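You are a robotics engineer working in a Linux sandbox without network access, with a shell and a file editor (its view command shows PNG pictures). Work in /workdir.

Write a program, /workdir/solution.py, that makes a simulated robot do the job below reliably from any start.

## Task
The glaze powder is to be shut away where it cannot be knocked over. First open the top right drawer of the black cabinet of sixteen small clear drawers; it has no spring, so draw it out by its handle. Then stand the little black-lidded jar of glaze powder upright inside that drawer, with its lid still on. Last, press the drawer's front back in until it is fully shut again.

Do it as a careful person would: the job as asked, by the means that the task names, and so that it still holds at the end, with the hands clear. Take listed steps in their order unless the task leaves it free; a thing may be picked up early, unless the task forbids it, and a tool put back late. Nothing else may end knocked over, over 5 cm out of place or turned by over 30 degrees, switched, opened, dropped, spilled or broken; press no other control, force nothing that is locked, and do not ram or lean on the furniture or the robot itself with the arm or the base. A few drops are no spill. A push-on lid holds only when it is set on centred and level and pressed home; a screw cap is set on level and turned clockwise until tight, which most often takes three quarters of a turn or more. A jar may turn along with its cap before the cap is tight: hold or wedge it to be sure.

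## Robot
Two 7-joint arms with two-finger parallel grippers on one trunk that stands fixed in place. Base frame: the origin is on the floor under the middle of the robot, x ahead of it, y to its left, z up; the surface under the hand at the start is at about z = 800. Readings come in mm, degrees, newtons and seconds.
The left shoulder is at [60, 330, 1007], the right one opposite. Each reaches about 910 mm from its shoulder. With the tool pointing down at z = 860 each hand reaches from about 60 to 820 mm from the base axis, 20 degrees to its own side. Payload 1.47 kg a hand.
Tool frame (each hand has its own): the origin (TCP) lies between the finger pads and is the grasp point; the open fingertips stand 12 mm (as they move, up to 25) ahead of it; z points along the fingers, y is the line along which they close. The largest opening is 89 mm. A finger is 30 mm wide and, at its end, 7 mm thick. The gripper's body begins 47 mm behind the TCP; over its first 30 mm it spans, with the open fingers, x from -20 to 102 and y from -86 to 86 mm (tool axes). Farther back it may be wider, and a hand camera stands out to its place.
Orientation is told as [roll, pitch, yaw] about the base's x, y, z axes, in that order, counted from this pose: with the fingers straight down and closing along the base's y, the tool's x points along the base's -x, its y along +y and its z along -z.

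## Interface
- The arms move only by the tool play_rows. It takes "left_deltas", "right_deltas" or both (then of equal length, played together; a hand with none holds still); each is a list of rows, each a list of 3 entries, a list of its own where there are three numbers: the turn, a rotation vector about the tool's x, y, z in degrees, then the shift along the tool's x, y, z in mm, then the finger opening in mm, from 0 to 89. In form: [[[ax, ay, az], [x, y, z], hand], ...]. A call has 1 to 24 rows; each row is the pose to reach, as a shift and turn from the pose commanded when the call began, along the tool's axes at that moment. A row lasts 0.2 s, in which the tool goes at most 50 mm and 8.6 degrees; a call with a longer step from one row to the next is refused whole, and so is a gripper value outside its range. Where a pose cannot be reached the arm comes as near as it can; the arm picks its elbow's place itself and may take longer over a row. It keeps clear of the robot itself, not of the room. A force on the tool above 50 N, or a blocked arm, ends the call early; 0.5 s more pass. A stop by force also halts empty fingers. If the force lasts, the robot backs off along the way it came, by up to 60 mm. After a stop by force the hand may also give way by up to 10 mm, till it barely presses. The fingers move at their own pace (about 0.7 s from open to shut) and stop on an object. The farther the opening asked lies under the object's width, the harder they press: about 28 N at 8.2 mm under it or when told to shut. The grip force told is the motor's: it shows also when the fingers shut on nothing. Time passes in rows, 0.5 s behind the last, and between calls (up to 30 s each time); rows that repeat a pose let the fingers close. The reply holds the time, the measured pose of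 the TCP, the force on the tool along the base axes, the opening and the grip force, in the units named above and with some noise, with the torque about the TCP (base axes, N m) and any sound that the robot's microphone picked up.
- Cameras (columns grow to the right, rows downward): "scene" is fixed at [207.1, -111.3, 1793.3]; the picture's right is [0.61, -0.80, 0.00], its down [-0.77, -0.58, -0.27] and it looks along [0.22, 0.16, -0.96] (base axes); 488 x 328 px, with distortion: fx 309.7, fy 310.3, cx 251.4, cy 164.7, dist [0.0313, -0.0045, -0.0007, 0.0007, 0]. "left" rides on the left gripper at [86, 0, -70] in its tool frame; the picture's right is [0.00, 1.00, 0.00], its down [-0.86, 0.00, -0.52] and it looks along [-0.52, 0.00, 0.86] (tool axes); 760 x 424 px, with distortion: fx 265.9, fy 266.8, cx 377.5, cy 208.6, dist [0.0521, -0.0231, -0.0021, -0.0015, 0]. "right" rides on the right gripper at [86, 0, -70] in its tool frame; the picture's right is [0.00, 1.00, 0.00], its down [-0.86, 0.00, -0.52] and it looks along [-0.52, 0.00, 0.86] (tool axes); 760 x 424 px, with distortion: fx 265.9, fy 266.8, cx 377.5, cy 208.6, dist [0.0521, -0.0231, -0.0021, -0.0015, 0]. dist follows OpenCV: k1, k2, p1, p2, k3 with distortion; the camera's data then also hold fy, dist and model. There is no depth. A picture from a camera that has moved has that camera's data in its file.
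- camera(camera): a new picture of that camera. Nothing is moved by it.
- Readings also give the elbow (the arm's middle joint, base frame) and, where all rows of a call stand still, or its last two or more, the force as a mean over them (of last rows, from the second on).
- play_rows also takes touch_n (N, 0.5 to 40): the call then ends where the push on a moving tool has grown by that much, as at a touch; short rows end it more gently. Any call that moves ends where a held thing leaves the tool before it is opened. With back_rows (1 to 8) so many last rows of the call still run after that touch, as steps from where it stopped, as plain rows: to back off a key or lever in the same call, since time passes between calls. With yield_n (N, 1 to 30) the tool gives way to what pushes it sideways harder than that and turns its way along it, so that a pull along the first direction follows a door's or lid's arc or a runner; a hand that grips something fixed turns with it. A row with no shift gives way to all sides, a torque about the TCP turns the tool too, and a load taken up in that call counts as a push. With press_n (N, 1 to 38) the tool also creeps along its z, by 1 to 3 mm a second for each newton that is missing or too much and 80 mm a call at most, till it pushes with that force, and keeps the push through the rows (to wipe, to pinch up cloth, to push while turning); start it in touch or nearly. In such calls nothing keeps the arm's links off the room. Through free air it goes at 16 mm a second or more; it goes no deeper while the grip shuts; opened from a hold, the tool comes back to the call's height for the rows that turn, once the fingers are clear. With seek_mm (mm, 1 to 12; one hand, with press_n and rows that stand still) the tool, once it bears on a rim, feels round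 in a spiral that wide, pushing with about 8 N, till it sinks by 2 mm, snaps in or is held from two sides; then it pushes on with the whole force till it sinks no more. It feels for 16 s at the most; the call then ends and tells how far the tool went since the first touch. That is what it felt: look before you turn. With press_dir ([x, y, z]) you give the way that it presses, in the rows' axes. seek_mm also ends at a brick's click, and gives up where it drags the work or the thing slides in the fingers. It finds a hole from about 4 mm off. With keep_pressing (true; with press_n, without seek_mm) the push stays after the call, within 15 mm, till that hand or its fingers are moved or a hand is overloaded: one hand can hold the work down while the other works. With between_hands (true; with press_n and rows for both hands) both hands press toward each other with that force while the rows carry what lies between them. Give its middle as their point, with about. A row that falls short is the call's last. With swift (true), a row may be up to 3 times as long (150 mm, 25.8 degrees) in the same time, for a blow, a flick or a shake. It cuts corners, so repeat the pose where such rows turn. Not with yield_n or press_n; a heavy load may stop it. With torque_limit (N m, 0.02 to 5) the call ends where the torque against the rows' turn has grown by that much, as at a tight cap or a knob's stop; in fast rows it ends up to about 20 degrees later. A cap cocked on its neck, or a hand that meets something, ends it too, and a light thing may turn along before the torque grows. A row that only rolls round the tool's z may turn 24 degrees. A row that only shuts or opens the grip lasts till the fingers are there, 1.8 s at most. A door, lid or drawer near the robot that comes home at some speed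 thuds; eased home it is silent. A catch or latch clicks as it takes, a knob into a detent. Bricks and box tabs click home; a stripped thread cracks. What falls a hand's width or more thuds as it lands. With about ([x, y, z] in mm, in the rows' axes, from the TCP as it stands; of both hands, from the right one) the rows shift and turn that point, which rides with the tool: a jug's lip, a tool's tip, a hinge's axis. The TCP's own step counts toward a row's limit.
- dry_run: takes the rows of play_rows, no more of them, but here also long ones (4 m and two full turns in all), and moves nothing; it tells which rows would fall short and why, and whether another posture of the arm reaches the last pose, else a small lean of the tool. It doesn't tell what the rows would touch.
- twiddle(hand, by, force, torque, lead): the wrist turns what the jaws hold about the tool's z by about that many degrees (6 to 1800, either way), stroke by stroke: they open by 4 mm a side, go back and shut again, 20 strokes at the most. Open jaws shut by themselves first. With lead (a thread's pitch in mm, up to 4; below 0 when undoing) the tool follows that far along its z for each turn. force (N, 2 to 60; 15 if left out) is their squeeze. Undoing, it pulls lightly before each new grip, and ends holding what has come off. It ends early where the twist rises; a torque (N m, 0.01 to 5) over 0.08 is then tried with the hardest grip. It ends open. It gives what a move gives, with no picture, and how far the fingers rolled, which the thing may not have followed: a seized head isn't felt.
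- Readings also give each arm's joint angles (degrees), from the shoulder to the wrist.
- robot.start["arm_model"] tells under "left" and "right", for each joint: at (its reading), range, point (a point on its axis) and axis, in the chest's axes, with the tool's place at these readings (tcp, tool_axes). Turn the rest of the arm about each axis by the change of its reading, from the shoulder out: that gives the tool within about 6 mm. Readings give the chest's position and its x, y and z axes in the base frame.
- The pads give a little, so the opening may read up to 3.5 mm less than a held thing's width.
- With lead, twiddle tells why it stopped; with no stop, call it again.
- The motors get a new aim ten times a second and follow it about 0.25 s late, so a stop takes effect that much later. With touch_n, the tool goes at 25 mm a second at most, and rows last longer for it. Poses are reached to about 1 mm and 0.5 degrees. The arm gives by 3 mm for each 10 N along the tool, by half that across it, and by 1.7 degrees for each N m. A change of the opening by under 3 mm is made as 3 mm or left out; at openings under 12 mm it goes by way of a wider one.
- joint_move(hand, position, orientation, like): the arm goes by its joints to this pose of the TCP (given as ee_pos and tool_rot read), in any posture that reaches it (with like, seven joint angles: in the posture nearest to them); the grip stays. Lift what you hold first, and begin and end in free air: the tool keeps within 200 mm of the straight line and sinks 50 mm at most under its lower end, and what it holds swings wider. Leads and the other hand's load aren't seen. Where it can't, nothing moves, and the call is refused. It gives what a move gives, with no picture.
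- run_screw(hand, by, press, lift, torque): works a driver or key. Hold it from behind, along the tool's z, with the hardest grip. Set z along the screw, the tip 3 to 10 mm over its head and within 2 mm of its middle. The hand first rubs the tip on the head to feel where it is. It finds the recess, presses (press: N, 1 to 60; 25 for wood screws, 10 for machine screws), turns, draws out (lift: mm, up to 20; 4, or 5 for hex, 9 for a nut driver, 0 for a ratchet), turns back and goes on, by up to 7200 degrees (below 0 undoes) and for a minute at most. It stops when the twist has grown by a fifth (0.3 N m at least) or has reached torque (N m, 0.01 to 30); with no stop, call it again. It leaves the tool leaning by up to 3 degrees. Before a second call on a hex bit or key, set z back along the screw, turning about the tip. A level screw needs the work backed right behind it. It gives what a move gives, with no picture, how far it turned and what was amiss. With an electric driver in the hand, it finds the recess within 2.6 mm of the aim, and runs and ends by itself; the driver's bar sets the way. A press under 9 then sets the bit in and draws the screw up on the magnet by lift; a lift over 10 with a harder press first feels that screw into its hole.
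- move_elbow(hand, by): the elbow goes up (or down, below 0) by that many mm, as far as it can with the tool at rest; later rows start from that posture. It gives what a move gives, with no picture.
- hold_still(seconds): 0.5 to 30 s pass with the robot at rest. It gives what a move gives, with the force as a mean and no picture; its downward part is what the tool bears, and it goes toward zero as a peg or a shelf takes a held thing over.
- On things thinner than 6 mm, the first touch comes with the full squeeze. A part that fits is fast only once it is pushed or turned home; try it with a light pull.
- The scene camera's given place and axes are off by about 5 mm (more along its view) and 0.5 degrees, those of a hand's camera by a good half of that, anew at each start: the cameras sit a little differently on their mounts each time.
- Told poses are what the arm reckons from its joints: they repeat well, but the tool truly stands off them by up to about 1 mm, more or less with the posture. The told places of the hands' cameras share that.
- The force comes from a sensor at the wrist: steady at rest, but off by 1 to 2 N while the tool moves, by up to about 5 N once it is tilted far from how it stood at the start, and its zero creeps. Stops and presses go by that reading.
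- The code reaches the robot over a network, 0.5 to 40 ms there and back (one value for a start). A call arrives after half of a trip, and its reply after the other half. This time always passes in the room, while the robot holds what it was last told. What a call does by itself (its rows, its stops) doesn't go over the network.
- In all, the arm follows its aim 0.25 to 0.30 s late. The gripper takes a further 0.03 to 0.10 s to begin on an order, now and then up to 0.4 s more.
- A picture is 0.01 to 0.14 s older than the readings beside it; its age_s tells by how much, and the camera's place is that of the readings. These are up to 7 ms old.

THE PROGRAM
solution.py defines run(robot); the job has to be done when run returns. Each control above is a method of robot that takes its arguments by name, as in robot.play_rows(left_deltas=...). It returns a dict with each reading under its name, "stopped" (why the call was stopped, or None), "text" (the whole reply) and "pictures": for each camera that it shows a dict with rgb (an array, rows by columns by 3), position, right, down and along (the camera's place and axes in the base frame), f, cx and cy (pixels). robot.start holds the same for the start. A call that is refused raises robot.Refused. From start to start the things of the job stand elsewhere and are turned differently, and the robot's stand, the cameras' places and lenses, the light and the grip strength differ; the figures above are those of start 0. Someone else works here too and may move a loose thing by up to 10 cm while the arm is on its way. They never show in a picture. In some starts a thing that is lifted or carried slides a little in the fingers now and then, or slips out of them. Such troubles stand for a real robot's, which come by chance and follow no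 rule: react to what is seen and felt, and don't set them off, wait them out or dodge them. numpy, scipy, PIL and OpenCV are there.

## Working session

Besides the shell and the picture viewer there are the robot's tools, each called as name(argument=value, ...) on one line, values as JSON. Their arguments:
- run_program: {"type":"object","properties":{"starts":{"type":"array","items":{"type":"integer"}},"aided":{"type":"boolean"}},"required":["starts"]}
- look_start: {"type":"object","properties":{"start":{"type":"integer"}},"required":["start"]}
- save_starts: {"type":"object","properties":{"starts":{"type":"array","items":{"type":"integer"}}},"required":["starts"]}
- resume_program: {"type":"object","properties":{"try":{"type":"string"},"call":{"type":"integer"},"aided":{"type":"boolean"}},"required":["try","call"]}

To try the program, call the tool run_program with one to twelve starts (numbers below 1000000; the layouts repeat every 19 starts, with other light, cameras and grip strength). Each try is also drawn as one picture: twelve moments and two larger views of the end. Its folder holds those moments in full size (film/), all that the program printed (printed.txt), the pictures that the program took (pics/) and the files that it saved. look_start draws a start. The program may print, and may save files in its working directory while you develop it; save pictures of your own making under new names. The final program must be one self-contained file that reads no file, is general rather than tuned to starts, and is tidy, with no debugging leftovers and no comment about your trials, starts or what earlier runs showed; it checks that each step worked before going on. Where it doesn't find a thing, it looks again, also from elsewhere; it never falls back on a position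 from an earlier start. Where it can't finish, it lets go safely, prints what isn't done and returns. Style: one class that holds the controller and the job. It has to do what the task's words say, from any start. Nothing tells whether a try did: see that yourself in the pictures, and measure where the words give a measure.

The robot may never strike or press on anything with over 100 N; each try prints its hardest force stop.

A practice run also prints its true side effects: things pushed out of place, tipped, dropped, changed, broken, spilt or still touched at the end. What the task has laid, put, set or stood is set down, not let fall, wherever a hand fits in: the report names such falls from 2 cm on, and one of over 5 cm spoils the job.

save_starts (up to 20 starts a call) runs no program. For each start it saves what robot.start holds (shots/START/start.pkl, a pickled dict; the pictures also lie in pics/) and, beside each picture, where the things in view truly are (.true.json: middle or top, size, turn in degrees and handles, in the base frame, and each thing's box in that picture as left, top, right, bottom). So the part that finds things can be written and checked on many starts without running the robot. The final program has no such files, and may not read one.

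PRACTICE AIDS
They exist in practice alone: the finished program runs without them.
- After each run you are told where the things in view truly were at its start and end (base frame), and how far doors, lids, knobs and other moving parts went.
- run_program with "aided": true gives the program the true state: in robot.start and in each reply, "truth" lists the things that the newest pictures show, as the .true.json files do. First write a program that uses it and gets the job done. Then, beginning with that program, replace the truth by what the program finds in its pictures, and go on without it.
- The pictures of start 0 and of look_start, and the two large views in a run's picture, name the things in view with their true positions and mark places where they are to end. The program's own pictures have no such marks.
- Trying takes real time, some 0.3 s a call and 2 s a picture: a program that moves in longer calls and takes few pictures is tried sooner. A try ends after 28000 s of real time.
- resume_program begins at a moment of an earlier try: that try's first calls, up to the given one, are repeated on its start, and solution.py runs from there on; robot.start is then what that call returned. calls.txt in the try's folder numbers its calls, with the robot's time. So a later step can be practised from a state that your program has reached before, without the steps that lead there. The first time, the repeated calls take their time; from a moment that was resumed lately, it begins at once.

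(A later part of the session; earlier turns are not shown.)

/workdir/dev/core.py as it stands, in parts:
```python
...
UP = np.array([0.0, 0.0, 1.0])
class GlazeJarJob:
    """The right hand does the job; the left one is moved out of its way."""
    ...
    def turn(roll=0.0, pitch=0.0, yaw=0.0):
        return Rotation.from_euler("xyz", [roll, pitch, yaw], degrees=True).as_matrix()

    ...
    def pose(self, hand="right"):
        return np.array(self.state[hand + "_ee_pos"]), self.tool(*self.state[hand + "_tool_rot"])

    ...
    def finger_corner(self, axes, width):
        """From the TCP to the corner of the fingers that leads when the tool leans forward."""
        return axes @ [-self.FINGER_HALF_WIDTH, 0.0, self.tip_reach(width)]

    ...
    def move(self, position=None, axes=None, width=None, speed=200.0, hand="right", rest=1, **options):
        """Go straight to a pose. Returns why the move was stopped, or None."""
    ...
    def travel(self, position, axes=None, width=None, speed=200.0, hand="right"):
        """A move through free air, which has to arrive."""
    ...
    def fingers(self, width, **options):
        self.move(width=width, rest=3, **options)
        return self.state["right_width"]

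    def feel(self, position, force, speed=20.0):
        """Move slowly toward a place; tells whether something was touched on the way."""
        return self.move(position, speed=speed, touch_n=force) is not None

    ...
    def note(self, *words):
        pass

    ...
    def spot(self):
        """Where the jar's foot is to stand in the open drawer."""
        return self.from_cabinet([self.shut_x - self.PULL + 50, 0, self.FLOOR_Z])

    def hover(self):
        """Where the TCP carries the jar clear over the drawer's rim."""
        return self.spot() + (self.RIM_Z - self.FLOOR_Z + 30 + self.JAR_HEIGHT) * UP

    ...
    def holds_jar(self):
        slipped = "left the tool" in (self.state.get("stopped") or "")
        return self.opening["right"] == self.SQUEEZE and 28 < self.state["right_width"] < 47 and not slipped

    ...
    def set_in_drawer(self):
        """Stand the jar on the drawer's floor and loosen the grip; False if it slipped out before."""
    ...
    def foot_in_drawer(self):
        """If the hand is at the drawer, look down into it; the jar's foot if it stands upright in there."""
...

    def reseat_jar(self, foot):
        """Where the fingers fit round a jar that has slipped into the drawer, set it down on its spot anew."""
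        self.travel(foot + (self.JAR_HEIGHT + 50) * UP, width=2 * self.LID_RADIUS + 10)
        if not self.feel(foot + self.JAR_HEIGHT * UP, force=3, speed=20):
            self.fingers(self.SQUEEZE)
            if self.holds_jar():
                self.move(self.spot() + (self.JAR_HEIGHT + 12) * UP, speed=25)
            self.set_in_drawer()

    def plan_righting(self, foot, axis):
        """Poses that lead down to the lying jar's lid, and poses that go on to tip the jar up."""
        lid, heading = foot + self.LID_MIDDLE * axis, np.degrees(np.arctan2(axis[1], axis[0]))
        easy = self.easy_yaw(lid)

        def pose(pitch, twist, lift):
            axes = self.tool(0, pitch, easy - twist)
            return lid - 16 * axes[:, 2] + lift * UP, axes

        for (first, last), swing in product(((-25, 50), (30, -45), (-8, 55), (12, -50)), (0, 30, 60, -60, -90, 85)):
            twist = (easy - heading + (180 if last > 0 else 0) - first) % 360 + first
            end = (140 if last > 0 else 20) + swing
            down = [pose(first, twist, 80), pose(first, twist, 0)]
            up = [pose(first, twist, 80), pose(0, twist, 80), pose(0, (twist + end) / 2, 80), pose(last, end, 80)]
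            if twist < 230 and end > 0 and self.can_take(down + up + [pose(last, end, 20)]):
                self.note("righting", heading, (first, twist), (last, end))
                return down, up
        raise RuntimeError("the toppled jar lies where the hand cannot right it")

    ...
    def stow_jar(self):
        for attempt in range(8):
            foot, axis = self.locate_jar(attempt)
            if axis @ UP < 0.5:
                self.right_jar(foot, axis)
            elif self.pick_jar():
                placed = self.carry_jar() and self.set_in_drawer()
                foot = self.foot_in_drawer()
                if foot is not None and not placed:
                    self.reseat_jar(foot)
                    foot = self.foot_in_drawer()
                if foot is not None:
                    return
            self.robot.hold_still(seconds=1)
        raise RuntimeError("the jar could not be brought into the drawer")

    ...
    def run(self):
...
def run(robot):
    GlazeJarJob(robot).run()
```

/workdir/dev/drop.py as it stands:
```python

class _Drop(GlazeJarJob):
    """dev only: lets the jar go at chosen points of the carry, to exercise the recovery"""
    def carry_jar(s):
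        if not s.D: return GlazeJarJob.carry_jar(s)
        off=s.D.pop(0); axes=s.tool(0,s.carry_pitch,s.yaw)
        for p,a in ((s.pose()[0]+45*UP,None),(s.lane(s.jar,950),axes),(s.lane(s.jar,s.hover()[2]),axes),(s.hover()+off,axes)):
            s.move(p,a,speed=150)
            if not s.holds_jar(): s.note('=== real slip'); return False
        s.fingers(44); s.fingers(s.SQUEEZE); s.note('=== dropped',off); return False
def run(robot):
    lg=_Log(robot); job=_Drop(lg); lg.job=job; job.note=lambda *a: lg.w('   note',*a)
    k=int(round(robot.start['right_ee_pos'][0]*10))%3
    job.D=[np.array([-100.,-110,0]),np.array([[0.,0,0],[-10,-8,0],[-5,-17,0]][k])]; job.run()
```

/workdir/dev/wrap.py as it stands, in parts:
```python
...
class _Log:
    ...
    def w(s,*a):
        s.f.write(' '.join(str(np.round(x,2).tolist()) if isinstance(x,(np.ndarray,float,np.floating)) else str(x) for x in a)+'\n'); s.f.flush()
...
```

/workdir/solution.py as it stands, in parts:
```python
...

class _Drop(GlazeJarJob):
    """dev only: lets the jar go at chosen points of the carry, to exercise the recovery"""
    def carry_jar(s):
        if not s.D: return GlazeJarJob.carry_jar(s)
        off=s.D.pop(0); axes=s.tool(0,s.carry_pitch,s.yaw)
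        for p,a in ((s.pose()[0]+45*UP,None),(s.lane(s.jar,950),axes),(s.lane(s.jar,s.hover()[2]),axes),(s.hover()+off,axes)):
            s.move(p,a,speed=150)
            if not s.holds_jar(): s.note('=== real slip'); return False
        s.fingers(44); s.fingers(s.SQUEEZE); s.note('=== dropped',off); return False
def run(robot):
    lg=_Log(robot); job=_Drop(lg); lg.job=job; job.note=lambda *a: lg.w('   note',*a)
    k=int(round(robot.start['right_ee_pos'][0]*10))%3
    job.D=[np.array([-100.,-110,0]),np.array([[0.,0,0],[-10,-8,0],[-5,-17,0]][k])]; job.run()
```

```bash
cd /workdir; for d in runs/016_start18 runs/016_start5; do echo == $d; awk '/=== dropped/{n++} n>=2' $d/log.txt | cut -c1-200 | head -24; done
```

```text
== runs/016_start18
   note === dropped [0.0, 0.0, 0.0]
62 travel<foot_in_drawer<stow_jar 89.5 [615.2, 25.5, 1172.4] [0.0, -29.3, 0.1] F [-0.2, 0.2, 0.5] w 19.7 q [53, 22, -21, 66, -10, 69, -143] | J [601.0, 41.0, 1055.0] 0 D 122.2   
63 travel<foot_in_drawer<stow_jar 90.4 [613.7, 25.1, 1152.1] [0.0, -29.3, 0.6] F [0.1, 0.3, 0.4] w 88.3 q [53, 20, -20, 72, -10, 65, -142] | J [601.0, 41.0, 1055.0] 0 D 122.2   
64 CAM right look<foot_in_drawer<stow_jar | J [601.0, 41.0, 1055.0] 0 D 122.2
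   note jar [602.01, 41.65, 1031.21] [0.0, 0.0, 1.0] 0.75 0.94
   note jar [596.1, 66.26, 1053.36] [0.81, -0.59, -0.09] 0.45 0.57
65 travel<reseat_jar<stow_jar 92.2 [602.4, 41.5, 1132.1] [0.0, -29.3, 0.6] F [-0.4, 0.1, 0.5] w 47.2 q [55, 20, -20, 76, -12, 63, -139] | J [601.0, 41.0, 1055.0] 0 D 122.2   
66 feel<reseat_jar<stow_jar 94.0 [602.4, 41.6, 1116.8] [0.0, -29.2, 0.5] F [-0.6, -0.3, 1.1] w 47.2 q [55, 19, -19, 79, -13, 60, -138] | J [602.0, 41.0, 1055.0] 0 D 122.1 STOP in row 7 (right hand): t
67 travel<foot_in_drawer<stow_jar 95.7 [602.4, 41.9, 1172.0] [0.0, -29.2, 0.6] F [0.0, -0.3, 0.5] w 47.2 q [53, 22, -18, 66, -11, 70, -141] | J [602.0, 41.0, 1055.0] 0 D 122.1   
68 travel<foot_in_drawer<stow_jar 96.7 [614.4, 25.2, 1152.5] [0.0, -29.3, 0.1] F [-0.2, 0.0, 0.5] w 88.3 q [52, 20, -19, 71, -11, 66, -142] | J [602.0, 41.0, 1055.0] 0 D 122.1   
69 CAM right look<foot_in_drawer<stow_jar | J [602.0, 41.0, 1055.0] 0 D 122.1
   note jar [602.21, 41.73, 1031.21] [0.0, 0.0, 1.0] 0.74 0.94
   note jar [597.43, 67.22, 1053.36] [0.79, -0.61, -0.08] 0.47 0.58
70 travel<shut_drawer 98.3 [504.8, 24.0, 1151.0] [0.1, -28.0, 0.5] F [-0.6, -0.3, 0.4] w 0.0 q [60, 2, -14, 93, -21, 66, -130] | J [602.0, 41.0, 1055.0] 0 D 122.1   
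71 travel<shut_drawer 99.8 [520.2, 25.3, 1094.6] [0.0, -27.9, 0.5] F [-0.1, -0.1, 0.5] w 0.0 q [58, 4, -15, 100, -21, 57, -128] | J [602.0, 41.0, 1055.0] 0 D 122.1   
72 feel<feel_front<shut_drawer 105.1 [640.2, 24.7, 1094.5] [0.0, -27.9, 0.5] F [-0.4, -0.1, 0.2] w 0.0 q [50, 24, -19, 75, -9, 59, -143] | J [703.0, 41.0, 1055.0] 0 D 20.2   
73 feel<feel_front<shut_drawer 106.3 [650.2, 25.0, 1094.5] [0.0, -27.9, 0.5] F [-0.5, -0.1, 0.6] w 0.0 q [49, 26, -19, 72, -8, 60, -144] | J [713.0, 41.0, 1055.0] 0 D 10.3   
74 feel<feel_front<shut_drawer 108.4 [660.3, 25.8, 1094.7] [0.0, -27.9, 0.5] F [-0.5, -0.3, 0.6] w 0.0 q [48, 28, -18, 68, -7, 61, -145] | J [724.0, 41.0, 1055.0] 0 D -0.0 STOP in row 8 (right hand): 
   note depth -5.0
75 travel<shut_drawer 109.7 [559.6, 25.2, 1127.9] [0.0, -28.0, 0.5] F [-0.3, -0.2, 0.6] w 0.0 q [56, 10, -17, 87, -16, 62, -135] | J [724.0, 41.0, 1055.0] 0 D -0.0   
== runs/016_start5
   note === dropped [-5, -17, 0]
62 travel<foot_in_drawer<stow_jar 90.3 [459.5, 7.8, 1172.4] [0.0, -5.2, 0.4] F [0.1, 0.0, -0.1] w 19.7 q [57, 10, -18, 72, 0, 94, -141] | J [456.0, 5.0, 1055.0] 0 D 119.9   
63 travel<foot_in_drawer<stow_jar 91.2 [465.0, 23.8, 1152.3] [0.2, -4.8, 0.3] F [-0.1, 0.1, 0.1] w 88.3 q [56, 13, -17, 72, 1, 92, -140] | J [456.0, 5.0, 1055.0] 0 D 119.9   
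64 CAM right look<foot_in_drawer<stow_jar | J [456.0, 5.0, 1055.0] 0 D 119.9
   note jar [457.2, 5.55, 1031.52] [0.0, 0.0, 1.0] 0.75 0.93
   note jar [438.89, -14.48, 1053.66] [0.89, 0.46, -0.09] 0.64 0.76
65 travel<reseat_jar<stow_jar 92.5 [457.2, 5.9, 1132.7] [0.1, -4.8, 0.3] F [-0.1, 0.0, -0.3] w 47.3 q [57, 7, -17, 82, -1, 87, -140] | J [456.0, 5.0, 1055.0] 0 D 119.9   
66 feel<reseat_jar<stow_jar 94.4 [457.8, 5.7, 1114.3] [0.0, -4.8, 0.3] F [0.0, 0.1, 0.3] w 47.3 q [57, 6, -16, 86, -1, 84, -140] | J [456.0, 5.0, 1055.0] 0 D 119.9 STOP in row 7 (right hand): the forc
67 travel<foot_in_drawer<stow_jar 96.2 [457.9, 5.0, 1172.4] [0.1, -4.8, 0.3] F [0.0, 0.0, -0.1] w 47.3 q [55, 10, -16, 72, 0, 95, -141] | J [456.0, 5.0, 1055.0] 0 D 119.9   
68 travel<foot_in_drawer<stow_jar 97.7 [465.0, 24.1, 1152.1] [0.2, -4.9, 0.3] F [0.2, 0.3, -0.2] w 88.8 q [55, 12, -15, 72, 0, 92, -140] | J [456.0, 5.0, 1055.0] 0 D 119.9   
69 CAM right look<foot_in_drawer<stow_jar | J [456.0, 5.0, 1055.0] 0 D 119.9
   note jar [457.22, 5.49, 1031.52] [0.0, 0.0, 1.0] 0.73 0.93
   note jar [438.01, -12.98, 1053.66] [0.91, 0.41, -0.09] 0.62 0.75
70 travel<shut_drawer 99.5 [355.6, 24.3, 1151.4] [-0.1, -28.1, 0.0] F [0.1, -0.3, 0.5] w 0.0 q [65, -15, -3, 109, -27, 74, -113] | J [456.0, 5.0, 1055.0] 0 D 119.9   
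71 travel<shut_drawer 101.1 [370.5, 24.0, 1094.7] [-0.1, -28.1, 0.1] F [0.0, -0.2, 0.4] w 0.0 q [64, -14, -4, 118, -28, 64, -111] | J [456.0, 5.0, 1055.0] 0 D 119.9   
72 feel<feel_front<shut_drawer 106.5 [486.3, 24.3, 1095.7] [-0.1, -28.1, 0.0] F [-0.4, -0.3, 0.5] w 0.0 q [58, -1, -11, 105, -24, 58, -124] | J [551.0, 5.0, 1055.0] 0 D 24.5   
73 feel<feel_front<shut_drawer 107.9 [500.3, 23.7, 1094.6] [-0.1, -28.1, 0.0] F [-0.2, 0.0, 0.3] w 0.0 q [57, 1, -11, 103, -23, 58, -125] | J [566.0, 5.0, 1055.0] 0 D 10.5   
74 feel<feel_front<shut_drawer 110.2 [510.6, 23.9, 1095.1] [-0.1, -28.1, 0.1] F [-0.5, -0.3, 0.3] w 0.0 q [56, 2, -11, 101, -23, 58, -126] | J [576.0, 5.0, 1055.0] 0 D -0.0 STOP in row 9 (right hand):
   note depth -4.6
75 travel<shut_drawer 111.5 [410.4, 24.1, 1128.1] [0.0, -28.2, 0.0] F [0.2, 0.1, 0.3] w 0.0 q [60, -10, -5, 109, -26, 66, -117] | J [576.0, 5.0, 1055.0] 0 D -0.0   
```

```bash
cd /workdir; cp dev/core.py dev/core_v3.py; python - <<'EOF'
s=open('dev/core.py').read()
old=s[s.index('    def reseat_jar(self, foot):'):s.index('    def plan_righting')]
new='''    def slide_jar(self, foot, shift):
        """Rest two fingertips lightly on the standing jar's lid and draw it along."""
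        width = 14.0
        on_lid = foot + self.JAR_HEIGHT * UP - self.finger_corner(self.pose()[1], width)
        self.travel(on_lid + 25 * UP, width=width)
        if self.feel(on_lid - 8 * UP, force=3, speed=10):
            self.move(self.pose()[0] + shift, speed=15, touch_n=10)

    def reseat_jar(self, foot):
        """Set a jar that has slipped into the drawer down anew; False if it first had to be slid off the wall."""
        across = self.turn(yaw=self.yaw)[:, 1]
        aside = (foot - self.spot()) @ across
        if abs(aside) > 8:
            self.slide_jar(foot, -aside * across)
            return False
        self.travel(foot + (self.JAR_HEIGHT + 50) * UP, width=2 * self.LID_RADIUS + 10)
        if self.feel(foot + self.JAR_HEIGHT * UP, force=3, speed=20):
            return False
        self.fingers(self.SQUEEZE)
        if self.holds_jar():
            self.move(self.spot() + (self.JAR_HEIGHT + 12) * UP, speed=25)
        return self.set_in_drawer()

'''
s=s.replace(old,new)
old=s[s.index('                foot = self.foot_in_drawer()\n                if foot is not None and not placed'):s.index('            self.robot.hold_still(seconds=1)')]
new='''                foot = self.foot_in_drawer()
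                for _ in range(4):
                    if foot is not None and not placed:
                        placed = self.reseat_jar(foot)
                        foot = self.foot_in_drawer()
                if foot is not None:
                    return
'''
s=s.replace(old,new)
open('dev/core.py','w').write(s)
d=open('dev/drop.py').read()
d=d[:d.index("    k=int(")]+"""    k=int(round(robot.start['right_ee_pos'][0]*10))%3
    job.D=[np.array([[0.,0,0],[-5,12,-20],[-5,-17,-20]][k])]; job.run()
"""
open('dev/drop2.py','w').write(d)
EOF
cat dev/core.py dev/wrap.py dev/drop2.py > solution.py; python -c "import solution"
```

```text
(no output)
```

run_program(starts=[18,5,9,13], aided=true)

```text
start 18: the program ran to its end; ended at 101 s after 77 calls; force stops 0; side effects: powder jar tipped; powder jar was dropped, not set down; picture: runs/017_start18/film.png
truly, at the start (base frame, mm): top right parts cabinet drawer middle [759.0, 24.0, 1048.0], slid to 0.0 (shut 0.0, open 125.0); glaze powder jar middle [561.0, -260.0, 824.0], turned -90.0 degrees; lid middle [561.0, -260.0, 845.0], turned -90.0 degrees
truly, at the end (base frame, mm): top right parts cabinet drawer middle [638.0, 24.0, 1048.0], slid to 120.9 (shut 0.0, open 125.0); glaze powder jar middle [672.0, 13.0, 1052.0], turned -88.0 degrees; top right parts cabinet drawer inside top [640.0, 24.0, 1031.0], turned -90.0 degrees; model door step middle [717.0, 216.0, 1035.0], turned -99.0 degrees; top second parts cabinet drawer middle [759.0, 218.0, 1048.0], slid to 0.0 (shut 0.0, open 125.0); top left parts cabinet drawer middle [759.0, 315.0, 1048.0], slid to 0.0 (shut 0.0, open 125.0); model door step middle [760.0, 220.0, 1035.0], turned -83.0 degrees; lid middle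 [691.0, 21.0, 1050.0], turned -88.0 degrees; top third parts cabinet drawer middle [759.0, 121.0, 1048.0], slid to 0.0 (shut 0.0, open 125.0); brick pattern roller middle [465.0, -660.0, 849.0], turned to 0.0 degrees (shut 0.0, open 360.0); cork tile middle [718.0, 218.0, 960.0], turned -97.0 degrees; press bed middle [395.0, -660.0, 821.0], slid to 0.0 (shut -2.0, open 142.0); second second parts cabinet drawer middle [759.0, 218.0, 975.0], slid to 0.0 (shut 0.0, open 125.0); model plank middle [714.0, 121.0, 959.0], turned -95.0 degrees; ink pad middle [711.0, -300.0, 808.0], turned -90.0 degrees; second left parts cabinet drawer middle [759.0, 315.0, 975.0], slid to 0.0 (shut 0.0, open 125.0)
truly, parts that move: top right parts cabinet drawer slides from 0 (shut) to 125 (open) mm: 0 at the start, 0 to 121 on the way, 120.9 at the end; top second parts cabinet drawer slides from 0 (shut) to 125 (open) mm: 0 at the start, 0 to 0 on the way, 0 at the end; top left parts cabinet drawer slides from 0 (shut) to 125 (open) mm: 0 at the start, 0 to 0 on the way, 0 at the end; top third parts cabinet drawer slides from 0 (shut) to 125 (open) mm: 0 at the start, 0 to 0 on the way, 0 at the end; second second parts cabinet drawer slides from 0 (shut) to 125 (open) mm: 0 at the start, 0 to 0 on the way, 0 at the end; second left parts cabinet drawer slides from 0 (shut) to 125 (open) mm: 0 at the start, 0 to 0 on the way, 0 at the end; second right parts cabinet drawer slides from 0 (shut) to 125 (open) mm: 0 at the start, 0 to 0 on the way, 0 at the end; second third parts cabinet drawer slides from 0 (shut) to 125 (open) mm: 0 at the start, 0 to 0 on the way, 0 at the end
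Not done: stand the jar in the drawer, shut the drawer; the jar was not found where the hand can get at it.

start 5: the program ran to its end; ended at 102 s after 77 calls; force stops 0; side effects: powder jar tipped; powder jar was dropped, not set down; picture: runs/017_start5/film.png
truly, at the start (base frame, mm): top right parts cabinet drawer middle [609.0, 24.0, 1048.0], slid to 0.0 (shut 0.0, open 125.0); glaze powder jar middle [430.0, -260.0, 824.0], turned -90.0 degrees; model door step middle [567.0, 216.0, 1035.0], turned -99.0 degrees; top third parts cabinet drawer middle [609.0, 121.0, 1048.0], slid to 0.0 (shut 0.0, open 125.0); top second parts cabinet drawer middle [609.0, 218.0, 1048.0], slid to 0.0 (shut 0.0, open 125.0); model door step middle [610.0, 220.0, 1035.0], turned -83.0 degrees; model plank middle [564.0, 121.0, 959.0], turned -95.0 degrees; model cobble middle [566.0, 315.0, 1036.0], turned -86.0 degrees; cork tile middle [568.0, 218.0, 960.0], turned -97.0 degrees; model kerbstone middle [567.0, 24.0, 964.0], turned -82.0 degrees; second third parts cabinet drawer middle [609.0, 121.0, 975.0], slid to 0.0 (shut 0.0, open 125.0); top left parts cabinet drawer middle [609.0, 315.0, 1048.0], slid to 0.0 (shut 0.0, open 125.0); second second parts cabinet drawer middle [609.0, 218.0, 975.0], slid to 0.0 (shut 0.0, open 125.0); second right parts cabinet drawer middle [609.0, 24.0, 975.0], slid to 0.0 (shut 0.0, open 125.0); model coping stone middle [565.0, 313.0, 962.0], turned -98.0 degrees; model floor tile middle [569.0, 124.0, 887.0], turned -89.0 degrees
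truly, at the end (base frame, mm): top right parts cabinet drawer middle [489.0, 24.0, 1048.0], slid to 120.0 (shut 0.0, open 125.0); glaze powder jar middle [513.0, 35.0, 1052.0], turned -71.0 degrees; top right parts cabinet drawer inside top [490.0, 24.0, 1031.0], turned -90.0 degrees; model door step middle [567.0, 216.0, 1035.0], turned -99.0 degrees; top second parts cabinet drawer middle [609.0, 218.0, 1048.0], slid to 0.0 (shut 0.0, open 125.0); top left parts cabinet drawer middle [609.0, 315.0, 1048.0], slid to 0.0 (shut 0.0, open 125.0); model door step middle [610.0, 220.0, 1035.0], turned -83.0 degrees; top third parts cabinet drawer middle [609.0, 121.0, 1048.0], slid to 0.0 (shut 0.0, open 125.0); lid middle [532.0, 42.0, 1049.0], turned -71.0 degrees; cork tile middle [568.0, 218.0, 960.0], turned -97.0 degrees; model coping stone middle [565.0, 313.0, 962.0], turned -98.0 degrees; second second parts cabinet drawer middle [609.0, 218.0, 975.0], slid to 0.0 (shut 0.0, open 125.0); second left parts cabinet drawer middle [609.0, 315.0, 975.0], slid to 0.0 (shut 0.0, open 125.0); model plank middle [564.0, 121.0, 959.0], turned -95.0 degrees; second third parts cabinet drawer middle [609.0, 121.0, 975.0], slid to 0.0 (shut 0.0, open 125.0); model kerbstone middle [567.0, 24.0, 964.0], turned -82.0 degrees
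truly, parts that move: top right parts cabinet drawer slides from 0 (shut) to 125 (open) mm: 0 at the start, 0 to 120.1 on the way, 120 at the end; top third parts cabinet drawer slides from 0 (shut) to 125 (open) mm: 0 at the start, 0 to 0 on the way, 0 at the end; top second parts cabinet drawer slides from 0 (shut) to 125 (open) mm: 0 at the start, 0 to 0 on the way, 0 at the end; second third parts cabinet drawer slides from 0 (shut) to 125 (open) mm: 0 at the start, 0 to 0 on the way, 0 at the end; top left parts cabinet drawer slides from 0 (shut) to 125 (open) mm: 0 at the start, 0 to 0 on the way, 0 at the end; second second parts cabinet drawer slides from 0 (shut) to 125 (open) mm: 0 at the start, 0 to 0 on the way, 0 at the end; second right parts cabinet drawer slides from 0 (shut) to 125 (open) mm: 0 at the start, 0 to 0 on the way, 0 at the end; second left parts cabinet drawer slides from 0 (shut) to 125 (open) mm: 0 at the start, 0 to 0 on the way, 0 at the end
Not done: stand the jar in the drawer, shut the drawer; the jar was not found where the hand can get at it.

start 9: the program ran to its end; ended at 94 s after 59 calls; force stops 0; side effects: none; picture: runs/017_start9/film.png
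truly, at the start (base frame, mm): top right parts cabinet drawer middle [709.0, 24.0, 1048.0], slid to 0.0 (shut 0.0, open 125.0); glaze powder jar middle [450.0, -213.0, 824.0], turned -90.0 degrees; top right parts cabinet drawer inside top [711.0, 24.0, 1031.0], turned -90.0 degrees; model door step middle [667.0, 216.0, 1035.0], turned -99.0 degrees; top third parts cabinet drawer middle [709.0, 121.0, 1048.0], slid to 0.0 (shut 0.0, open 125.0); top second parts cabinet drawer middle [709.0, 218.0, 1048.0], slid to 0.0 (shut 0.0, open 125.0); model plank middle [664.0, 121.0, 959.0], turned -95.0 degrees; model cobble middle [666.0, 315.0, 1036.0], turned -86.0 degrees; model door step middle [710.0, 220.0, 1035.0], turned -83.0 degrees; cork tile middle [668.0, 218.0, 960.0], turned -97.0 degrees; model kerbstone middle [667.0, 24.0, 964.0], turned -82.0 degrees; second third parts cabinet drawer middle [709.0, 121.0, 975.0], slid to 0.0 (shut 0.0, open 125.0); top left parts cabinet drawer middle [709.0, 315.0, 1048.0], slid to 0.0 (shut 0.0, open 125.0); marker pen middle [470.0, 147.0, 809.0], turned -80.0 degrees; second second parts cabinet drawer middle [709.0, 218.0, 975.0], slid to 0.0 (shut 0.0, open 125.0); model plank middle [709.0, 124.0, 959.0], turned -90.0 degrees
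truly, at the end (base frame, mm): top right parts cabinet drawer middle [709.0, 24.0, 1048.0], slid to -0.0 (shut 0.0, open 125.0); glaze powder jar middle [677.0, 24.0, 1055.0], turned -78.0 degrees; top right parts cabinet drawer inside top [711.0, 24.0, 1031.0], turned -90.0 degrees; lid middle [677.0, 24.0, 1076.0], turned -78.0 degrees; model kerbstone middle [667.0, 24.0, 964.0], turned -82.0 degrees; top third parts cabinet drawer middle [709.0, 121.0, 1048.0], slid to 0.0 (shut 0.0, open 125.0); model plank middle [664.0, 121.0, 959.0], turned -95.0 degrees; second right parts cabinet drawer middle [709.0, 24.0, 975.0], slid to 0.0 (shut 0.0, open 125.0); model kerbstone middle [707.0, 24.0, 964.0], turned -96.0 degrees; model door step middle [667.0, 216.0, 1035.0], turned -99.0 degrees; second third parts cabinet drawer middle [709.0, 121.0, 975.0], slid to 0.0 (shut 0.0, open 125.0); model plank middle [709.0, 124.0, 959.0], turned -90.0 degrees; balsa strip middle [669.0, 24.0, 887.0], turned -83.0 degrees; top second parts cabinet drawer middle [709.0, 218.0, 1048.0], slid to 0.0 (shut 0.0, open 125.0); model door step middle [710.0, 220.0, 1035.0], turned -83.0 degrees; cork tile middle [668.0, 218.0, 960.0], turned -97.0 degrees
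truly, parts that move: top right parts cabinet drawer slides from 0 (shut) to 125 (open) mm: 0 at the start, 0 to 119.7 on the way, -0 at the end; top third parts cabinet drawer slides from 0 (shut) to 125 (open) mm: 0 at the start, 0 to 0 on the way, 0 at the end; top second parts cabinet drawer slides from 0 (shut) to 125 (open) mm: 0 at the start, 0 to 0 on the way, 0 at the end; second third parts cabinet drawer slides from 0 (shut) to 125 (open) mm: 0 at the start, 0 to 0 on the way, 0 at the end; top left parts cabinet drawer slides from 0 (shut) to 125 (open) mm: 0 at the start, 0 to 0 on the way, 0 at the end; second second parts cabinet drawer slides from 0 (shut) to 125 (open) mm: 0 at the start, 0 to 0 on the way, 0 at the end; second left parts cabinet drawer slides from 0 (shut) to 125 (open) mm: 0 at the start, 0 to 0 on the way, 0 at the end; second right parts cabinet drawer slides from 0 (shut) to 125 (open) mm: 0 at the start, 0 to 0 on the way, 0 at the end
Done: the jar stands in the shut drawer.

start 13: the program ran to its end; ended at 103 s after 77 calls; force stops 0; side effects: powder jar tipped; powder jar was dropped, not set down; picture: runs/017_start13/film.png
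truly, at the start (base frame, mm): top right parts cabinet drawer middle [709.0, 24.0, 1048.0], slid to 0.0 (shut 0.0, open 125.0); glaze powder jar middle [414.0, -260.0, 824.0], turned -90.0 degrees; top right parts cabinet drawer inside top [710.0, 24.0, 1031.0], turned -90.0 degrees; model door step middle [667.0, 217.0, 1035.0], turned -99.0 degrees; top third parts cabinet drawer middle [709.0, 121.0, 1048.0], slid to 0.0 (shut 0.0, open 125.0); top second parts cabinet drawer middle [709.0, 218.0, 1048.0], slid to 0.0 (shut 0.0, open 125.0); model plank middle [664.0, 121.0, 959.0], turned -95.0 degrees; model cobble middle [666.0, 315.0, 1036.0], turned -86.0 degrees; model door step middle [710.0, 220.0, 1035.0], turned -83.0 degrees; cork tile middle [668.0, 218.0, 960.0], turned -97.0 degrees; lid middle [414.0, -260.0, 845.0], turned -90.0 degrees; model kerbstone middle [667.0, 24.0, 964.0], turned -82.0 degrees; marker pen middle [434.0, 100.0, 809.0], turned -80.0 degrees; second third parts cabinet drawer middle [709.0, 121.0, 975.0], slid to 0.0 (shut 0.0, open 125.0); top left parts cabinet drawer middle [709.0, 315.0, 1048.0], slid to 0.0 (shut 0.0, open 125.0); model plank middle [709.0, 124.0, 959.0], turned -90.0 degrees
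truly, at the end (base frame, mm): top right parts cabinet drawer middle [588.0, 24.0, 1048.0], slid to 120.7 (shut 0.0, open 125.0); glaze powder jar middle [589.0, 29.0, 1052.0], turned -45.0 degrees; top right parts cabinet drawer inside top [590.0, 24.0, 1031.0], turned -90.0 degrees; model door step middle [667.0, 217.0, 1035.0], turned -99.0 degrees; lid middle [604.0, 43.0, 1049.0], turned -45.0 degrees; top second parts cabinet drawer middle [709.0, 218.0, 1048.0], slid to 0.0 (shut 0.0, open 125.0); top left parts cabinet drawer middle [709.0, 315.0, 1048.0], slid to 0.0 (shut 0.0, open 125.0); model door step middle [710.0, 220.0, 1035.0], turned -83.0 degrees; model cobble middle [708.0, 317.0, 1036.0], turned -94.0 degrees; top third parts cabinet drawer middle [709.0, 121.0, 1048.0], slid to 0.0 (shut 0.0, open 125.0); ink pad middle [564.0, -300.0, 808.0], turned -90.0 degrees; cork tile middle [668.0, 218.0, 960.0], turned -97.0 degrees; model door step middle [753.0, 219.0, 1035.0], turned -84.0 degrees; second second parts cabinet drawer middle [709.0, 218.0, 975.0], slid to 0.0 (shut 0.0, open 125.0); second left parts cabinet drawer middle [709.0, 315.0, 975.0], slid to 0.0 (shut 0.0, open 125.0); model plank middle [664.0, 121.0, 959.0], turned -95.0 degrees
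truly, parts that move: top right parts cabinet drawer slides from 0 (shut) to 125 (open) mm: 0 at the start, 0 to 120.7 on the way, 120.7 at the end; top third parts cabinet drawer slides from 0 (shut) to 125 (open) mm: 0 at the start, 0 to 0 on the way, 0 at the end; top second parts cabinet drawer slides from 0 (shut) to 125 (open) mm: 0 at the start, 0 to 0 on the way, 0 at the end; second third parts cabinet drawer slides from 0 (shut) to 125 (open) mm: 0 at the start, 0 to 0 on the way, 0 at the end; top left parts cabinet drawer slides from 0 (shut) to 125 (open) mm: 0 at the start, 0 to 0 on the way, 0 at the end; second second parts cabinet drawer slides from 0 (shut) to 125 (open) mm: 0 at the start, 0 to 0 on the way, 0 at the end; second left parts cabinet drawer slides from 0 (shut) to 125 (open) mm: 0 at the start, 0 to 0 on the way, 0 at the end; second right parts cabinet drawer slides from 0 (shut) to 125 (open) mm: 0 at the start, 0 to 0 on the way, 0 at the end
Not done: stand the jar in the drawer, shut the drawer; the jar was not found where the hand can get at it.
```

```bash
cd /workdir; for d in runs/017_start18 runs/017_start5 runs/017_start13 runs/017_start9; do echo == $d; grep -B3 -A16 '=== dropped' $d/log.txt | sed -E 's/ q \[[^]]*\]//' | cut -c1-190 | head -$( [ $d = runs/017_start9 ] && echo 22 || echo 9); done
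```

```text
== runs/017_start18
27 carry_jar<stow_jar 44.8 [616.1, 25.2, 1170.7] [-0.2, -28.9, 0.4] F [0.0, 0.3, 0.0] w 36.7 | J [618.0, 24.0, 1139.0] 2 D 120.9   
28 fingers<carry_jar<stow_jar 46.4 [616.0, 25.2, 1171.0] [-0.2, -29.0, 0.4] F [-0.1, 0.1, 0.4] w 43.5 | J [672.0, 13.0, 1052.0] 96 D 120.9   
29 fingers<carry_jar<stow_jar 47.9 [616.0, 25.2, 1171.0] [-0.2, -29.0, 0.4] F [-0.2, 0.0, 0.4] w 19.7 | J [672.0, 13.0, 1052.0] 96 D 120.9   
   note === dropped [0.0, 0.0, 0.0]
30 travel<foot_in_drawer<stow_jar 48.8 [616.1, 25.0, 1172.0] [-0.2, -29.0, 0.4] F [-0.2, -0.2, 0.4] w 19.7 | J [672.0, 13.0, 1052.0] 96 D 120.9   
31 travel<foot_in_drawer<stow_jar 49.9 [614.2, 25.2, 1152.3] [-0.3, -28.9, 0.2] F [0.1, -0.2, 0.3] w 88.3 | J [672.0, 13.0, 1052.0] 96 D 120.9   
32 CAM right look<foot_in_drawer<stow_jar | J [672.0, 13.0, 1052.0] 96 D 120.9
   note jar [651.48, 24.25, 1031.07] [0.0, 0.0, 1.0] 0.08 0.35
   note jar [676.02, 29.06, 1053.21] [-0.18, -0.98, -0.08] 0.19 0.53
== runs/017_start5
27 carry_jar<stow_jar 45.8 [460.3, 6.4, 1152.5] [0.0, -5.1, 0.1] F [0.0, -0.2, -0.3] w 36.5 | J [459.0, 7.0, 1123.0] 0 D 120.1   
28 fingers<carry_jar<stow_jar 47.3 [460.0, 6.9, 1152.1] [0.0, -5.1, 0.1] F [0.2, 0.0, 0.0] w 43.7 | J [513.0, 35.0, 1052.0] 96 D 120.0   
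29 fingers<carry_jar<stow_jar 48.9 [460.0, 6.9, 1152.1] [0.0, -5.1, 0.1] F [0.2, -0.3, 0.0] w 19.7 | J [513.0, 35.0, 1052.0] 96 D 120.0   
   note === dropped [-5, -17, -20]
30 travel<foot_in_drawer<stow_jar 50.1 [460.1, 7.1, 1173.1] [0.0, -5.1, 0.1] F [0.3, -0.1, 0.1] w 19.7 | J [513.0, 35.0, 1052.0] 96 D 120.0   
31 travel<foot_in_drawer<stow_jar 51.0 [465.2, 24.2, 1152.4] [0.1, -5.1, 0.1] F [0.0, -0.2, -0.1] w 88.3 | J [513.0, 35.0, 1052.0] 96 D 120.0   
32 CAM right look<foot_in_drawer<stow_jar | J [513.0, 35.0, 1052.0] 96 D 120.0
   note jar [508.18, -1.79, 1031.71] [0.0, 0.0, 1.0] 0.05 0.29
   note jar [528.45, 56.89, 1053.85] [-0.38, -0.92, -0.08] 0.1 0.21
== runs/017_start13
27 carry_jar<stow_jar 45.1 [560.0, 6.1, 1150.7] [0.2, -21.1, 0.2] F [-0.4, -0.3, 0.2] w 37.2 | J [560.0, 7.0, 1123.0] 0 D 120.6   
28 fingers<carry_jar<stow_jar 46.6 [559.9, 6.2, 1150.7] [0.2, -21.1, 0.3] F [-0.4, -0.3, 0.8] w 44.0 | J [591.0, 27.0, 1052.0] 96 D 120.7   
29 fingers<carry_jar<stow_jar 48.2 [559.9, 6.1, 1150.7] [0.2, -21.1, 0.3] F [-0.4, -0.3, 0.7] w 20.0 | J [589.0, 29.0, 1052.0] 96 D 120.7   
   note === dropped [-5, -17, -20]
30 travel<foot_in_drawer<stow_jar 49.4 [559.7, 6.3, 1169.4] [0.2, -21.1, 0.3] F [0.0, -0.2, 0.7] w 20.0 | J [589.0, 29.0, 1052.0] 96 D 120.7   
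31 travel<foot_in_drawer<stow_jar 50.9 [564.7, 24.1, 1149.6] [0.2, -21.0, 0.2] F [-0.6, -0.2, 1.2] w 88.8 | J [589.0, 29.0, 1052.0] 96 D 120.7   
32 CAM right look<foot_in_drawer<stow_jar | J [589.0, 29.0, 1052.0] 96 D 120.7
   note jar [609.18, -3.03, 1028.83] [0.0, 0.0, 1.0] 0.08 0.26
   note jar [576.98, 9.07, 1050.98] [0.65, 0.75, -0.08] 0.85 0.99
== runs/017_start9
27 carry_jar<stow_jar 43.6 [559.7, 8.0, 1153.0] [0.2, -20.7, -0.1] F [0.5, 0.9, -0.9] w 37.7 | J [558.0, 8.0, 1125.0] 1 D 119.6   
28 fingers<carry_jar<stow_jar 45.1 [559.6, 7.8, 1153.2] [0.2, -20.7, -0.1] F [0.7, 0.9, -0.4] w 43.7 | J [559.0, 8.0, 1055.0] 0 D 119.6   
29 fingers<carry_jar<stow_jar 46.6 [559.6, 7.7, 1153.2] [0.2, -20.7, -0.1] F [0.5, 0.7, -0.5] w 19.5 | J [559.0, 8.0, 1055.0] 0 D 119.6   
   note === dropped [-5, -17, -20]
30 travel<foot_in_drawer<stow_jar 47.7 [559.2, 7.8, 1172.6] [0.2, -20.7, -0.1] F [0.4, 0.7, 0.0] w 19.5 | J [559.0, 8.0, 1055.0] 0 D 119.6   
31 travel<foot_in_drawer<stow_jar 49.2 [565.4, 24.2, 1152.9] [0.3, -20.9, -0.1] F [0.7, 1.2, -0.2] w 88.4 | J [559.0, 8.0, 1055.0] 0 D 119.6   
32 CAM right look<foot_in_drawer<stow_jar | J [559.0, 8.0, 1055.0] 0 D 119.6
   note jar [559.48, 7.64, 1031.71] [0.0, 0.0, 1.0] 0.6 0.88
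   note jar [550.89, -16.59, 1053.86] [0.82, 0.57, -0.08] 0.45 0.58
33 travel<slide_jar<reseat_jar<stow_jar 50.5 [536.4, 7.7, 1125.4] [0.2, -20.9, -0.1] F [0.7, 1.5, -0.5] w 14.0 | J [559.0, 8.0, 1055.0] 0 D 119.6   
34 feel<slide_jar<reseat_jar<stow_jar 53.5 [536.9, 7.7, 1107.2] [0.2, -20.9, -0.1] F [0.9, 1.3, 0.9] w 14.0 | J [559.0, 8.0, 1055.0] 0 D 119.5 STOP in row 12 (right hand): the force on the t
35 slide_jar<reseat_jar<stow_jar 55.4 [535.7, 24.5, 1107.4] [0.2, -20.9, -0.1] F [0.7, 1.2, 0.5] w 14.0 | J [560.0, 16.0, 1055.0] 1 D 119.4   
36 travel<foot_in_drawer<stow_jar 57.3 [535.7, 24.1, 1171.8] [0.2, -20.8, -0.1] F [0.7, 1.2, -0.1] w 14.0 | J [560.0, 16.0, 1055.0] 0 D 119.4   
37 travel<foot_in_drawer<stow_jar 58.8 [565.6, 24.6, 1153.4] [0.2, -21.0, -0.2] F [0.6, 1.2, 0.1] w 88.9 | J [560.0, 16.0, 1055.0] 0 D 119.4   
38 CAM right look<foot_in_drawer<stow_jar | J [560.0, 16.0, 1055.0] 0 D 119.4
   note jar [561.69, 15.47, 1031.71] [0.0, 0.0, 1.0] 0.63 0.92
   note jar [547.27, 1.74, 1053.86] [0.93, 0.35, -0.09] 0.47 0.6
39 travel<slide_jar<reseat_jar<stow_jar 60.0 [538.1, 15.0, 1125.5] [0.1, -21.1, 0.0] F [0.7, 1.2, 0.0] w 13.5 | J [560.0, 16.0, 1055.0] 0 D 119.4   
40 feel<slide_jar<reseat_jar<stow_jar 63.0 [538.6, 15.4, 1107.3] [0.1, -21.1, 0.0] F [0.7, 1.3, 1.0] w 13.5 | J [561.0, 16.0, 1055.0] 0 D 119.2 STOP in row 13 (right hand): the force on the 
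41 slide_jar<reseat_jar<stow_jar 64.5 [538.8, 24.3, 1107.7] [0.1, -21.1, 0.0] F [0.5, 0.6, 2.5] w 13.5 | J [562.0, 21.0, 1055.0] 1 D 119.2   
```

```bash
cd /workdir; python - <<'EOF'
s=open('dev/core.py').read()
s=s.replace("self.move(self.pose()[0] + shift, speed=15, touch_n=10)","self.move(self.pose()[0] + shift - 1.5 * UP, speed=15, touch_n=12)")
open('dev/core.py','w').write(s)
d='''
class _Drop(GlazeJarJob):
    """dev only: leaves the jar against a side wall of the drawer, to exercise the recovery"""
    def carry_jar(s):
        if not GlazeJarJob.carry_jar(s): s.note('=== real slip'); return False
        if not s.D: return True
        off=s.D.pop(0)
        s.move(s.hover()+[off[0],0,off[2]],speed=60); s.move(s.hover()+off,speed=40)
        s.fingers(50); s.fingers(s.SQUEEZE); s.note('=== dropped',off); return False
def run(robot):
    lg=_Log(robot); job=_Drop(lg); lg.job=job; job.note=lambda *a: lg.w('   note',*a)
    k=int(round(robot.start['right_ee_pos'][0]*10))%3
    job.D=[np.array([[15.,18,-48],[-12,18,-48],[-5,-18,-48]][k])]; job.run()
'''
open('dev/drop2.py','w').write(d)
EOF
cat dev/core.py dev/wrap.py dev/drop2.py > solution.py; python -c "import solution"
```

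```text
(no output)
```

run_program(starts=[18,5,2], aided=true)

```text
start 18: the program ran to its end; ended at 98 s after 61 calls; force stops 0; side effects: none; picture: runs/018_start18/film.png
truly, at the start (base frame, mm): top right parts cabinet drawer middle [759.0, 24.0, 1048.0], slid to 0.0 (shut 0.0, open 125.0); glaze powder jar middle [561.0, -260.0, 824.0], turned -90.0 degrees; lid middle [561.0, -260.0, 845.0], turned -90.0 degrees
truly, at the end (base frame, mm): top right parts cabinet drawer middle [759.0, 24.0, 1048.0], slid to -0.0 (shut 0.0, open 125.0); glaze powder jar middle [755.0, 29.0, 1055.0], turned -53.0 degrees; lid middle [755.0, 29.0, 1076.0], turned -53.0 degrees; model kerbstone middle [717.0, 24.0, 964.0], turned -82.0 degrees; top third parts cabinet drawer middle [759.0, 121.0, 1048.0], slid to 0.0 (shut 0.0, open 125.0); model plank middle [714.0, 121.0, 959.0], turned -95.0 degrees; second right parts cabinet drawer middle [759.0, 24.0, 975.0], slid to 0.0 (shut 0.0, open 125.0); model kerbstone middle [757.0, 24.0, 964.0], turned -96.0 degrees; model door step middle [717.0, 216.0, 1035.0], turned -99.0 degrees; second third parts cabinet drawer middle [759.0, 121.0, 975.0], slid to 0.0 (shut 0.0, open 125.0); model plank middle [759.0, 124.0, 959.0], turned -90.0 degrees; balsa strip middle [719.0, 24.0, 887.0], turned -83.0 degrees; top second parts cabinet drawer middle [759.0, 218.0, 1048.0], slid to 0.0 (shut 0.0, open 125.0); model door step middle [760.0, 220.0, 1035.0], turned -83.0 degrees; third right parts cabinet drawer middle [759.0, 24.0, 902.0], slid to 0.0 (shut 0.0, open 125.0); cork tile middle [718.0, 218.0, 960.0], turned -97.0 degrees
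truly, parts that move: top right parts cabinet drawer slides from 0 (shut) to 125 (open) mm: 0 at the start, 0 to 120.4 on the way, -0 at the end; top second parts cabinet drawer slides from 0 (shut) to 125 (open) mm: 0 at the start, 0 to 0 on the way, 0 at the end; top left parts cabinet drawer slides from 0 (shut) to 125 (open) mm: 0 at the start, 0 to 0 on the way, 0 at the end; top third parts cabinet drawer slides from 0 (shut) to 125 (open) mm: 0 at the start, 0 to 0 on the way, 0 at the end; second second parts cabinet drawer slides from 0 (shut) to 125 (open) mm: 0 at the start, 0 to 0 on the way, 0 at the end; second left parts cabinet drawer slides from 0 (shut) to 125 (open) mm: 0 at the start, 0 to 0 on the way, 0 at the end; second right parts cabinet drawer slides from 0 (shut) to 125 (open) mm: 0 at the start, 0 to 0 on the way, 0 at the end; second third parts cabinet drawer slides from 0 (shut) to 125 (open) mm: 0 at the start, 0 to 0 on the way, 0 at the end
Done: the jar stands in the shut drawer.

start 5: the program ran to its end; ended at 95 s after 55 calls; force stops 0; side effects: none; picture: runs/018_start5/film.png
truly, at the start (base frame, mm): top right parts cabinet drawer middle [609.0, 24.0, 1048.0], slid to 0.0 (shut 0.0, open 125.0); glaze powder jar middle [430.0, -260.0, 824.0], turned -90.0 degrees; model door step middle [567.0, 216.0, 1035.0], turned -99.0 degrees; top third parts cabinet drawer middle [609.0, 121.0, 1048.0], slid to 0.0 (shut 0.0, open 125.0); top second parts cabinet drawer middle [609.0, 218.0, 1048.0], slid to 0.0 (shut 0.0, open 125.0); model door step middle [610.0, 220.0, 1035.0], turned -83.0 degrees; model plank middle [564.0, 121.0, 959.0], turned -95.0 degrees; model cobble middle [566.0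, 315.0, 1036.0], turned -86.0 degrees; cork tile middle [568.0, 218.0, 960.0], turned -97.0 degrees; model kerbstone middle [567.0, 24.0, 964.0], turned -82.0 degrees; second third parts cabinet drawer middle [609.0, 121.0, 975.0], slid to 0.0 (shut 0.0, open 125.0); top left parts cabinet drawer middle [609.0, 315.0, 1048.0], slid to 0.0 (shut 0.0, open 125.0); second second parts cabinet drawer middle [609.0, 218.0, 975.0], slid to 0.0 (shut 0.0, open 125.0); second right parts cabinet drawer middle [609.0, 24.0, 975.0], slid to 0.0 (shut 0.0, open 125.0); model coping stone middle [565.0, 313.0, 962.0], turned -98.0 degrees; model floor tile middle [569.0, 124.0, 887.0], turned -89.0 degrees
truly, at the end (base frame, mm): top right parts cabinet drawer middle [609.0, 24.0, 1048.0], slid to -0.0 (shut 0.0, open 125.0); glaze powder jar middle [582.0, 24.0, 1055.0], turned -59.0 degrees; lid middle [582.0, 24.0, 1076.0], turned -59.0 degrees; model kerbstone middle [567.0, 24.0, 964.0], turned -82.0 degrees; top third parts cabinet drawer middle [609.0, 121.0, 1048.0], slid to 0.0 (shut 0.0, open 125.0); model plank middle [564.0, 121.0, 959.0], turned -95.0 degrees; second right parts cabinet drawer middle [609.0, 24.0, 975.0], slid to 0.0 (shut 0.0, open 125.0); model kerbstone middle [607.0, 24.0, 964.0], turned -96.0 degrees; model door step middle [567.0, 216.0, 1035.0], turned -99.0 degrees; second third parts cabinet drawer middle [609.0, 121.0, 975.0], slid to 0.0 (shut 0.0, open 125.0); model plank middle [609.0, 124.0, 959.0], turned -90.0 degrees; model cobble middle [566.0, 315.0, 1036.0], turned -86.0 degrees; balsa strip middle [569.0, 24.0, 887.0], turned -83.0 degrees; top second parts cabinet drawer middle [609.0, 218.0, 1048.0], slid to 0.0 (shut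 0.0, open 125.0); model door step middle [610.0, 220.0, 1035.0], turned -83.0 degrees; top left parts cabinet drawer middle [609.0, 315.0, 1048.0], slid to 0.0 (shut 0.0, open 125.0)
truly, parts that move: top right parts cabinet drawer slides from 0 (shut) to 125 (open) mm: 0 at the start, 0 to 119.2 on the way, -0 at the end; top third parts cabinet drawer slides from 0 (shut) to 125 (open) mm: 0 at the start, 0 to 0 on the way, 0 at the end; top second parts cabinet drawer slides from 0 (shut) to 125 (open) mm: 0 at the start, 0 to 0 on the way, 0 at the end; second third parts cabinet drawer slides from 0 (shut) to 125 (open) mm: 0 at the start, 0 to 0 on the way, 0 at the end; top left parts cabinet drawer slides from 0 (shut) to 125 (open) mm: 0 at the start, 0 to 0 on the way, 0 at the end; second second parts cabinet drawer slides from 0 (shut) to 125 (open) mm: 0 at the start, 0 to 0 on the way, 0 at the end; second right parts cabinet drawer slides from 0 (shut) to 125 (open) mm: 0 at the start, 0 to 0 on the way, 0 at the end; second left parts cabinet drawer slides from 0 (shut) to 125 (open) mm: 0 at the start, 0 to 0 on the way, 0 at the end
Done: the jar stands in the shut drawer.

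start 2: the program ran to its end; ended at 96 s after 70 calls; force stops 0; side effects: powder jar tipped; picture: runs/018_start2/film.png
truly, at the start (base frame, mm): top right parts cabinet drawer middle [659.0, 24.0, 1048.0], slid to 0.0 (shut 0.0, open 125.0); glaze powder jar middle [525.0, -260.0, 824.0], turned -90.0 degrees; top right parts cabinet drawer inside top [660.0, 24.0, 1031.0], turned -90.0 degrees; model door step middle [617.0, 217.0, 1035.0], turned -99.0 degrees; top third parts cabinet drawer middle [659.0, 121.0, 1048.0], slid to 0.0 (shut 0.0, open 125.0); top second parts cabinet drawer middle [659.0, 218.0, 1048.0], slid to 0.0 (shut 0.0, open 125.0)
truly, at the end (base frame, mm): top right parts cabinet drawer middle [538.0, 24.0, 1048.0], slid to 120.6 (shut 0.0, open 125.0); glaze powder jar middle [584.0, 37.0, 1052.0], turned -93.0 degrees; top right parts cabinet drawer inside top [540.0, 24.0, 1031.0], turned -90.0 degrees; model door step middle [617.0, 217.0, 1035.0], turned -99.0 degrees; top second parts cabinet drawer middle [659.0, 218.0, 1048.0], slid to 0.0 (shut 0.0, open 125.0); model door step middle [660.0, 220.0, 1035.0], turned -83.0 degrees; top third parts cabinet drawer middle [659.0, 121.0, 1048.0], slid to 0.0 (shut 0.0, open 125.0); lid middle [605.0, 38.0, 1051.0], turned -93.0 degrees; cork tile middle [618.0, 218.0, 960.0], turned -97.0 degrees; second second parts cabinet drawer middle [659.0, 218.0, 975.0], slid to 0.0 (shut 0.0, open 125.0); second left parts cabinet drawer middle [659.0, 315.0, 975.0], slid to 0.0 (shut 0.0, open 125.0); model plank middle [614.0, 121.0, 959.0], turned -95.0 degrees; second third parts cabinet drawer middle [659.0, 121.0, 975.0], slid to 0.0 (shut 0.0,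 open 125.0); brick pattern roller middle [365.0, -660.0, 849.0], turned to 0.0 degrees (shut 0.0, open 360.0); model kerbstone middle [617.0, 24.0, 964.0], turned -82.0 degrees; model lintel middle [616.0, 220.0, 891.0], turned -92.0 degrees
truly, parts that move: top right parts cabinet drawer slides from 0 (shut) to 125 (open) mm: 0 at the start, 0 to 120.6 on the way, 120.6 at the end; top third parts cabinet drawer slides from 0 (shut) to 125 (open) mm: 0 at the start, 0 to 0 on the way, 0 at the end; top second parts cabinet drawer slides from 0 (shut) to 125 (open) mm: 0 at the start, 0 to 0 on the way, 0 at the end; top left parts cabinet drawer slides from 0 (shut) to 125 (open) mm: 0 at the start, 0 to 0 on the way, 0 at the end; second second parts cabinet drawer slides from 0 (shut) to 125 (open) mm: 0 at the start, 0 to 0 on the way, 0 at the end; second left parts cabinet drawer slides from 0 (shut) to 125 (open) mm: 0 at the start, 0 to 0 on the way, 0 at the end; second third parts cabinet drawer slides from 0 (shut) to 125 (open) mm: 0 at the start, 0 to 0 on the way, 0 at the end; second right parts cabinet drawer slides from 0 (shut) to 125 (open) mm: 0 at the start, 0 to 0 on the way, 0 at the end
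Not done: stand the jar in the drawer, shut the drawer; the jar was not found where the hand can get at it.
```

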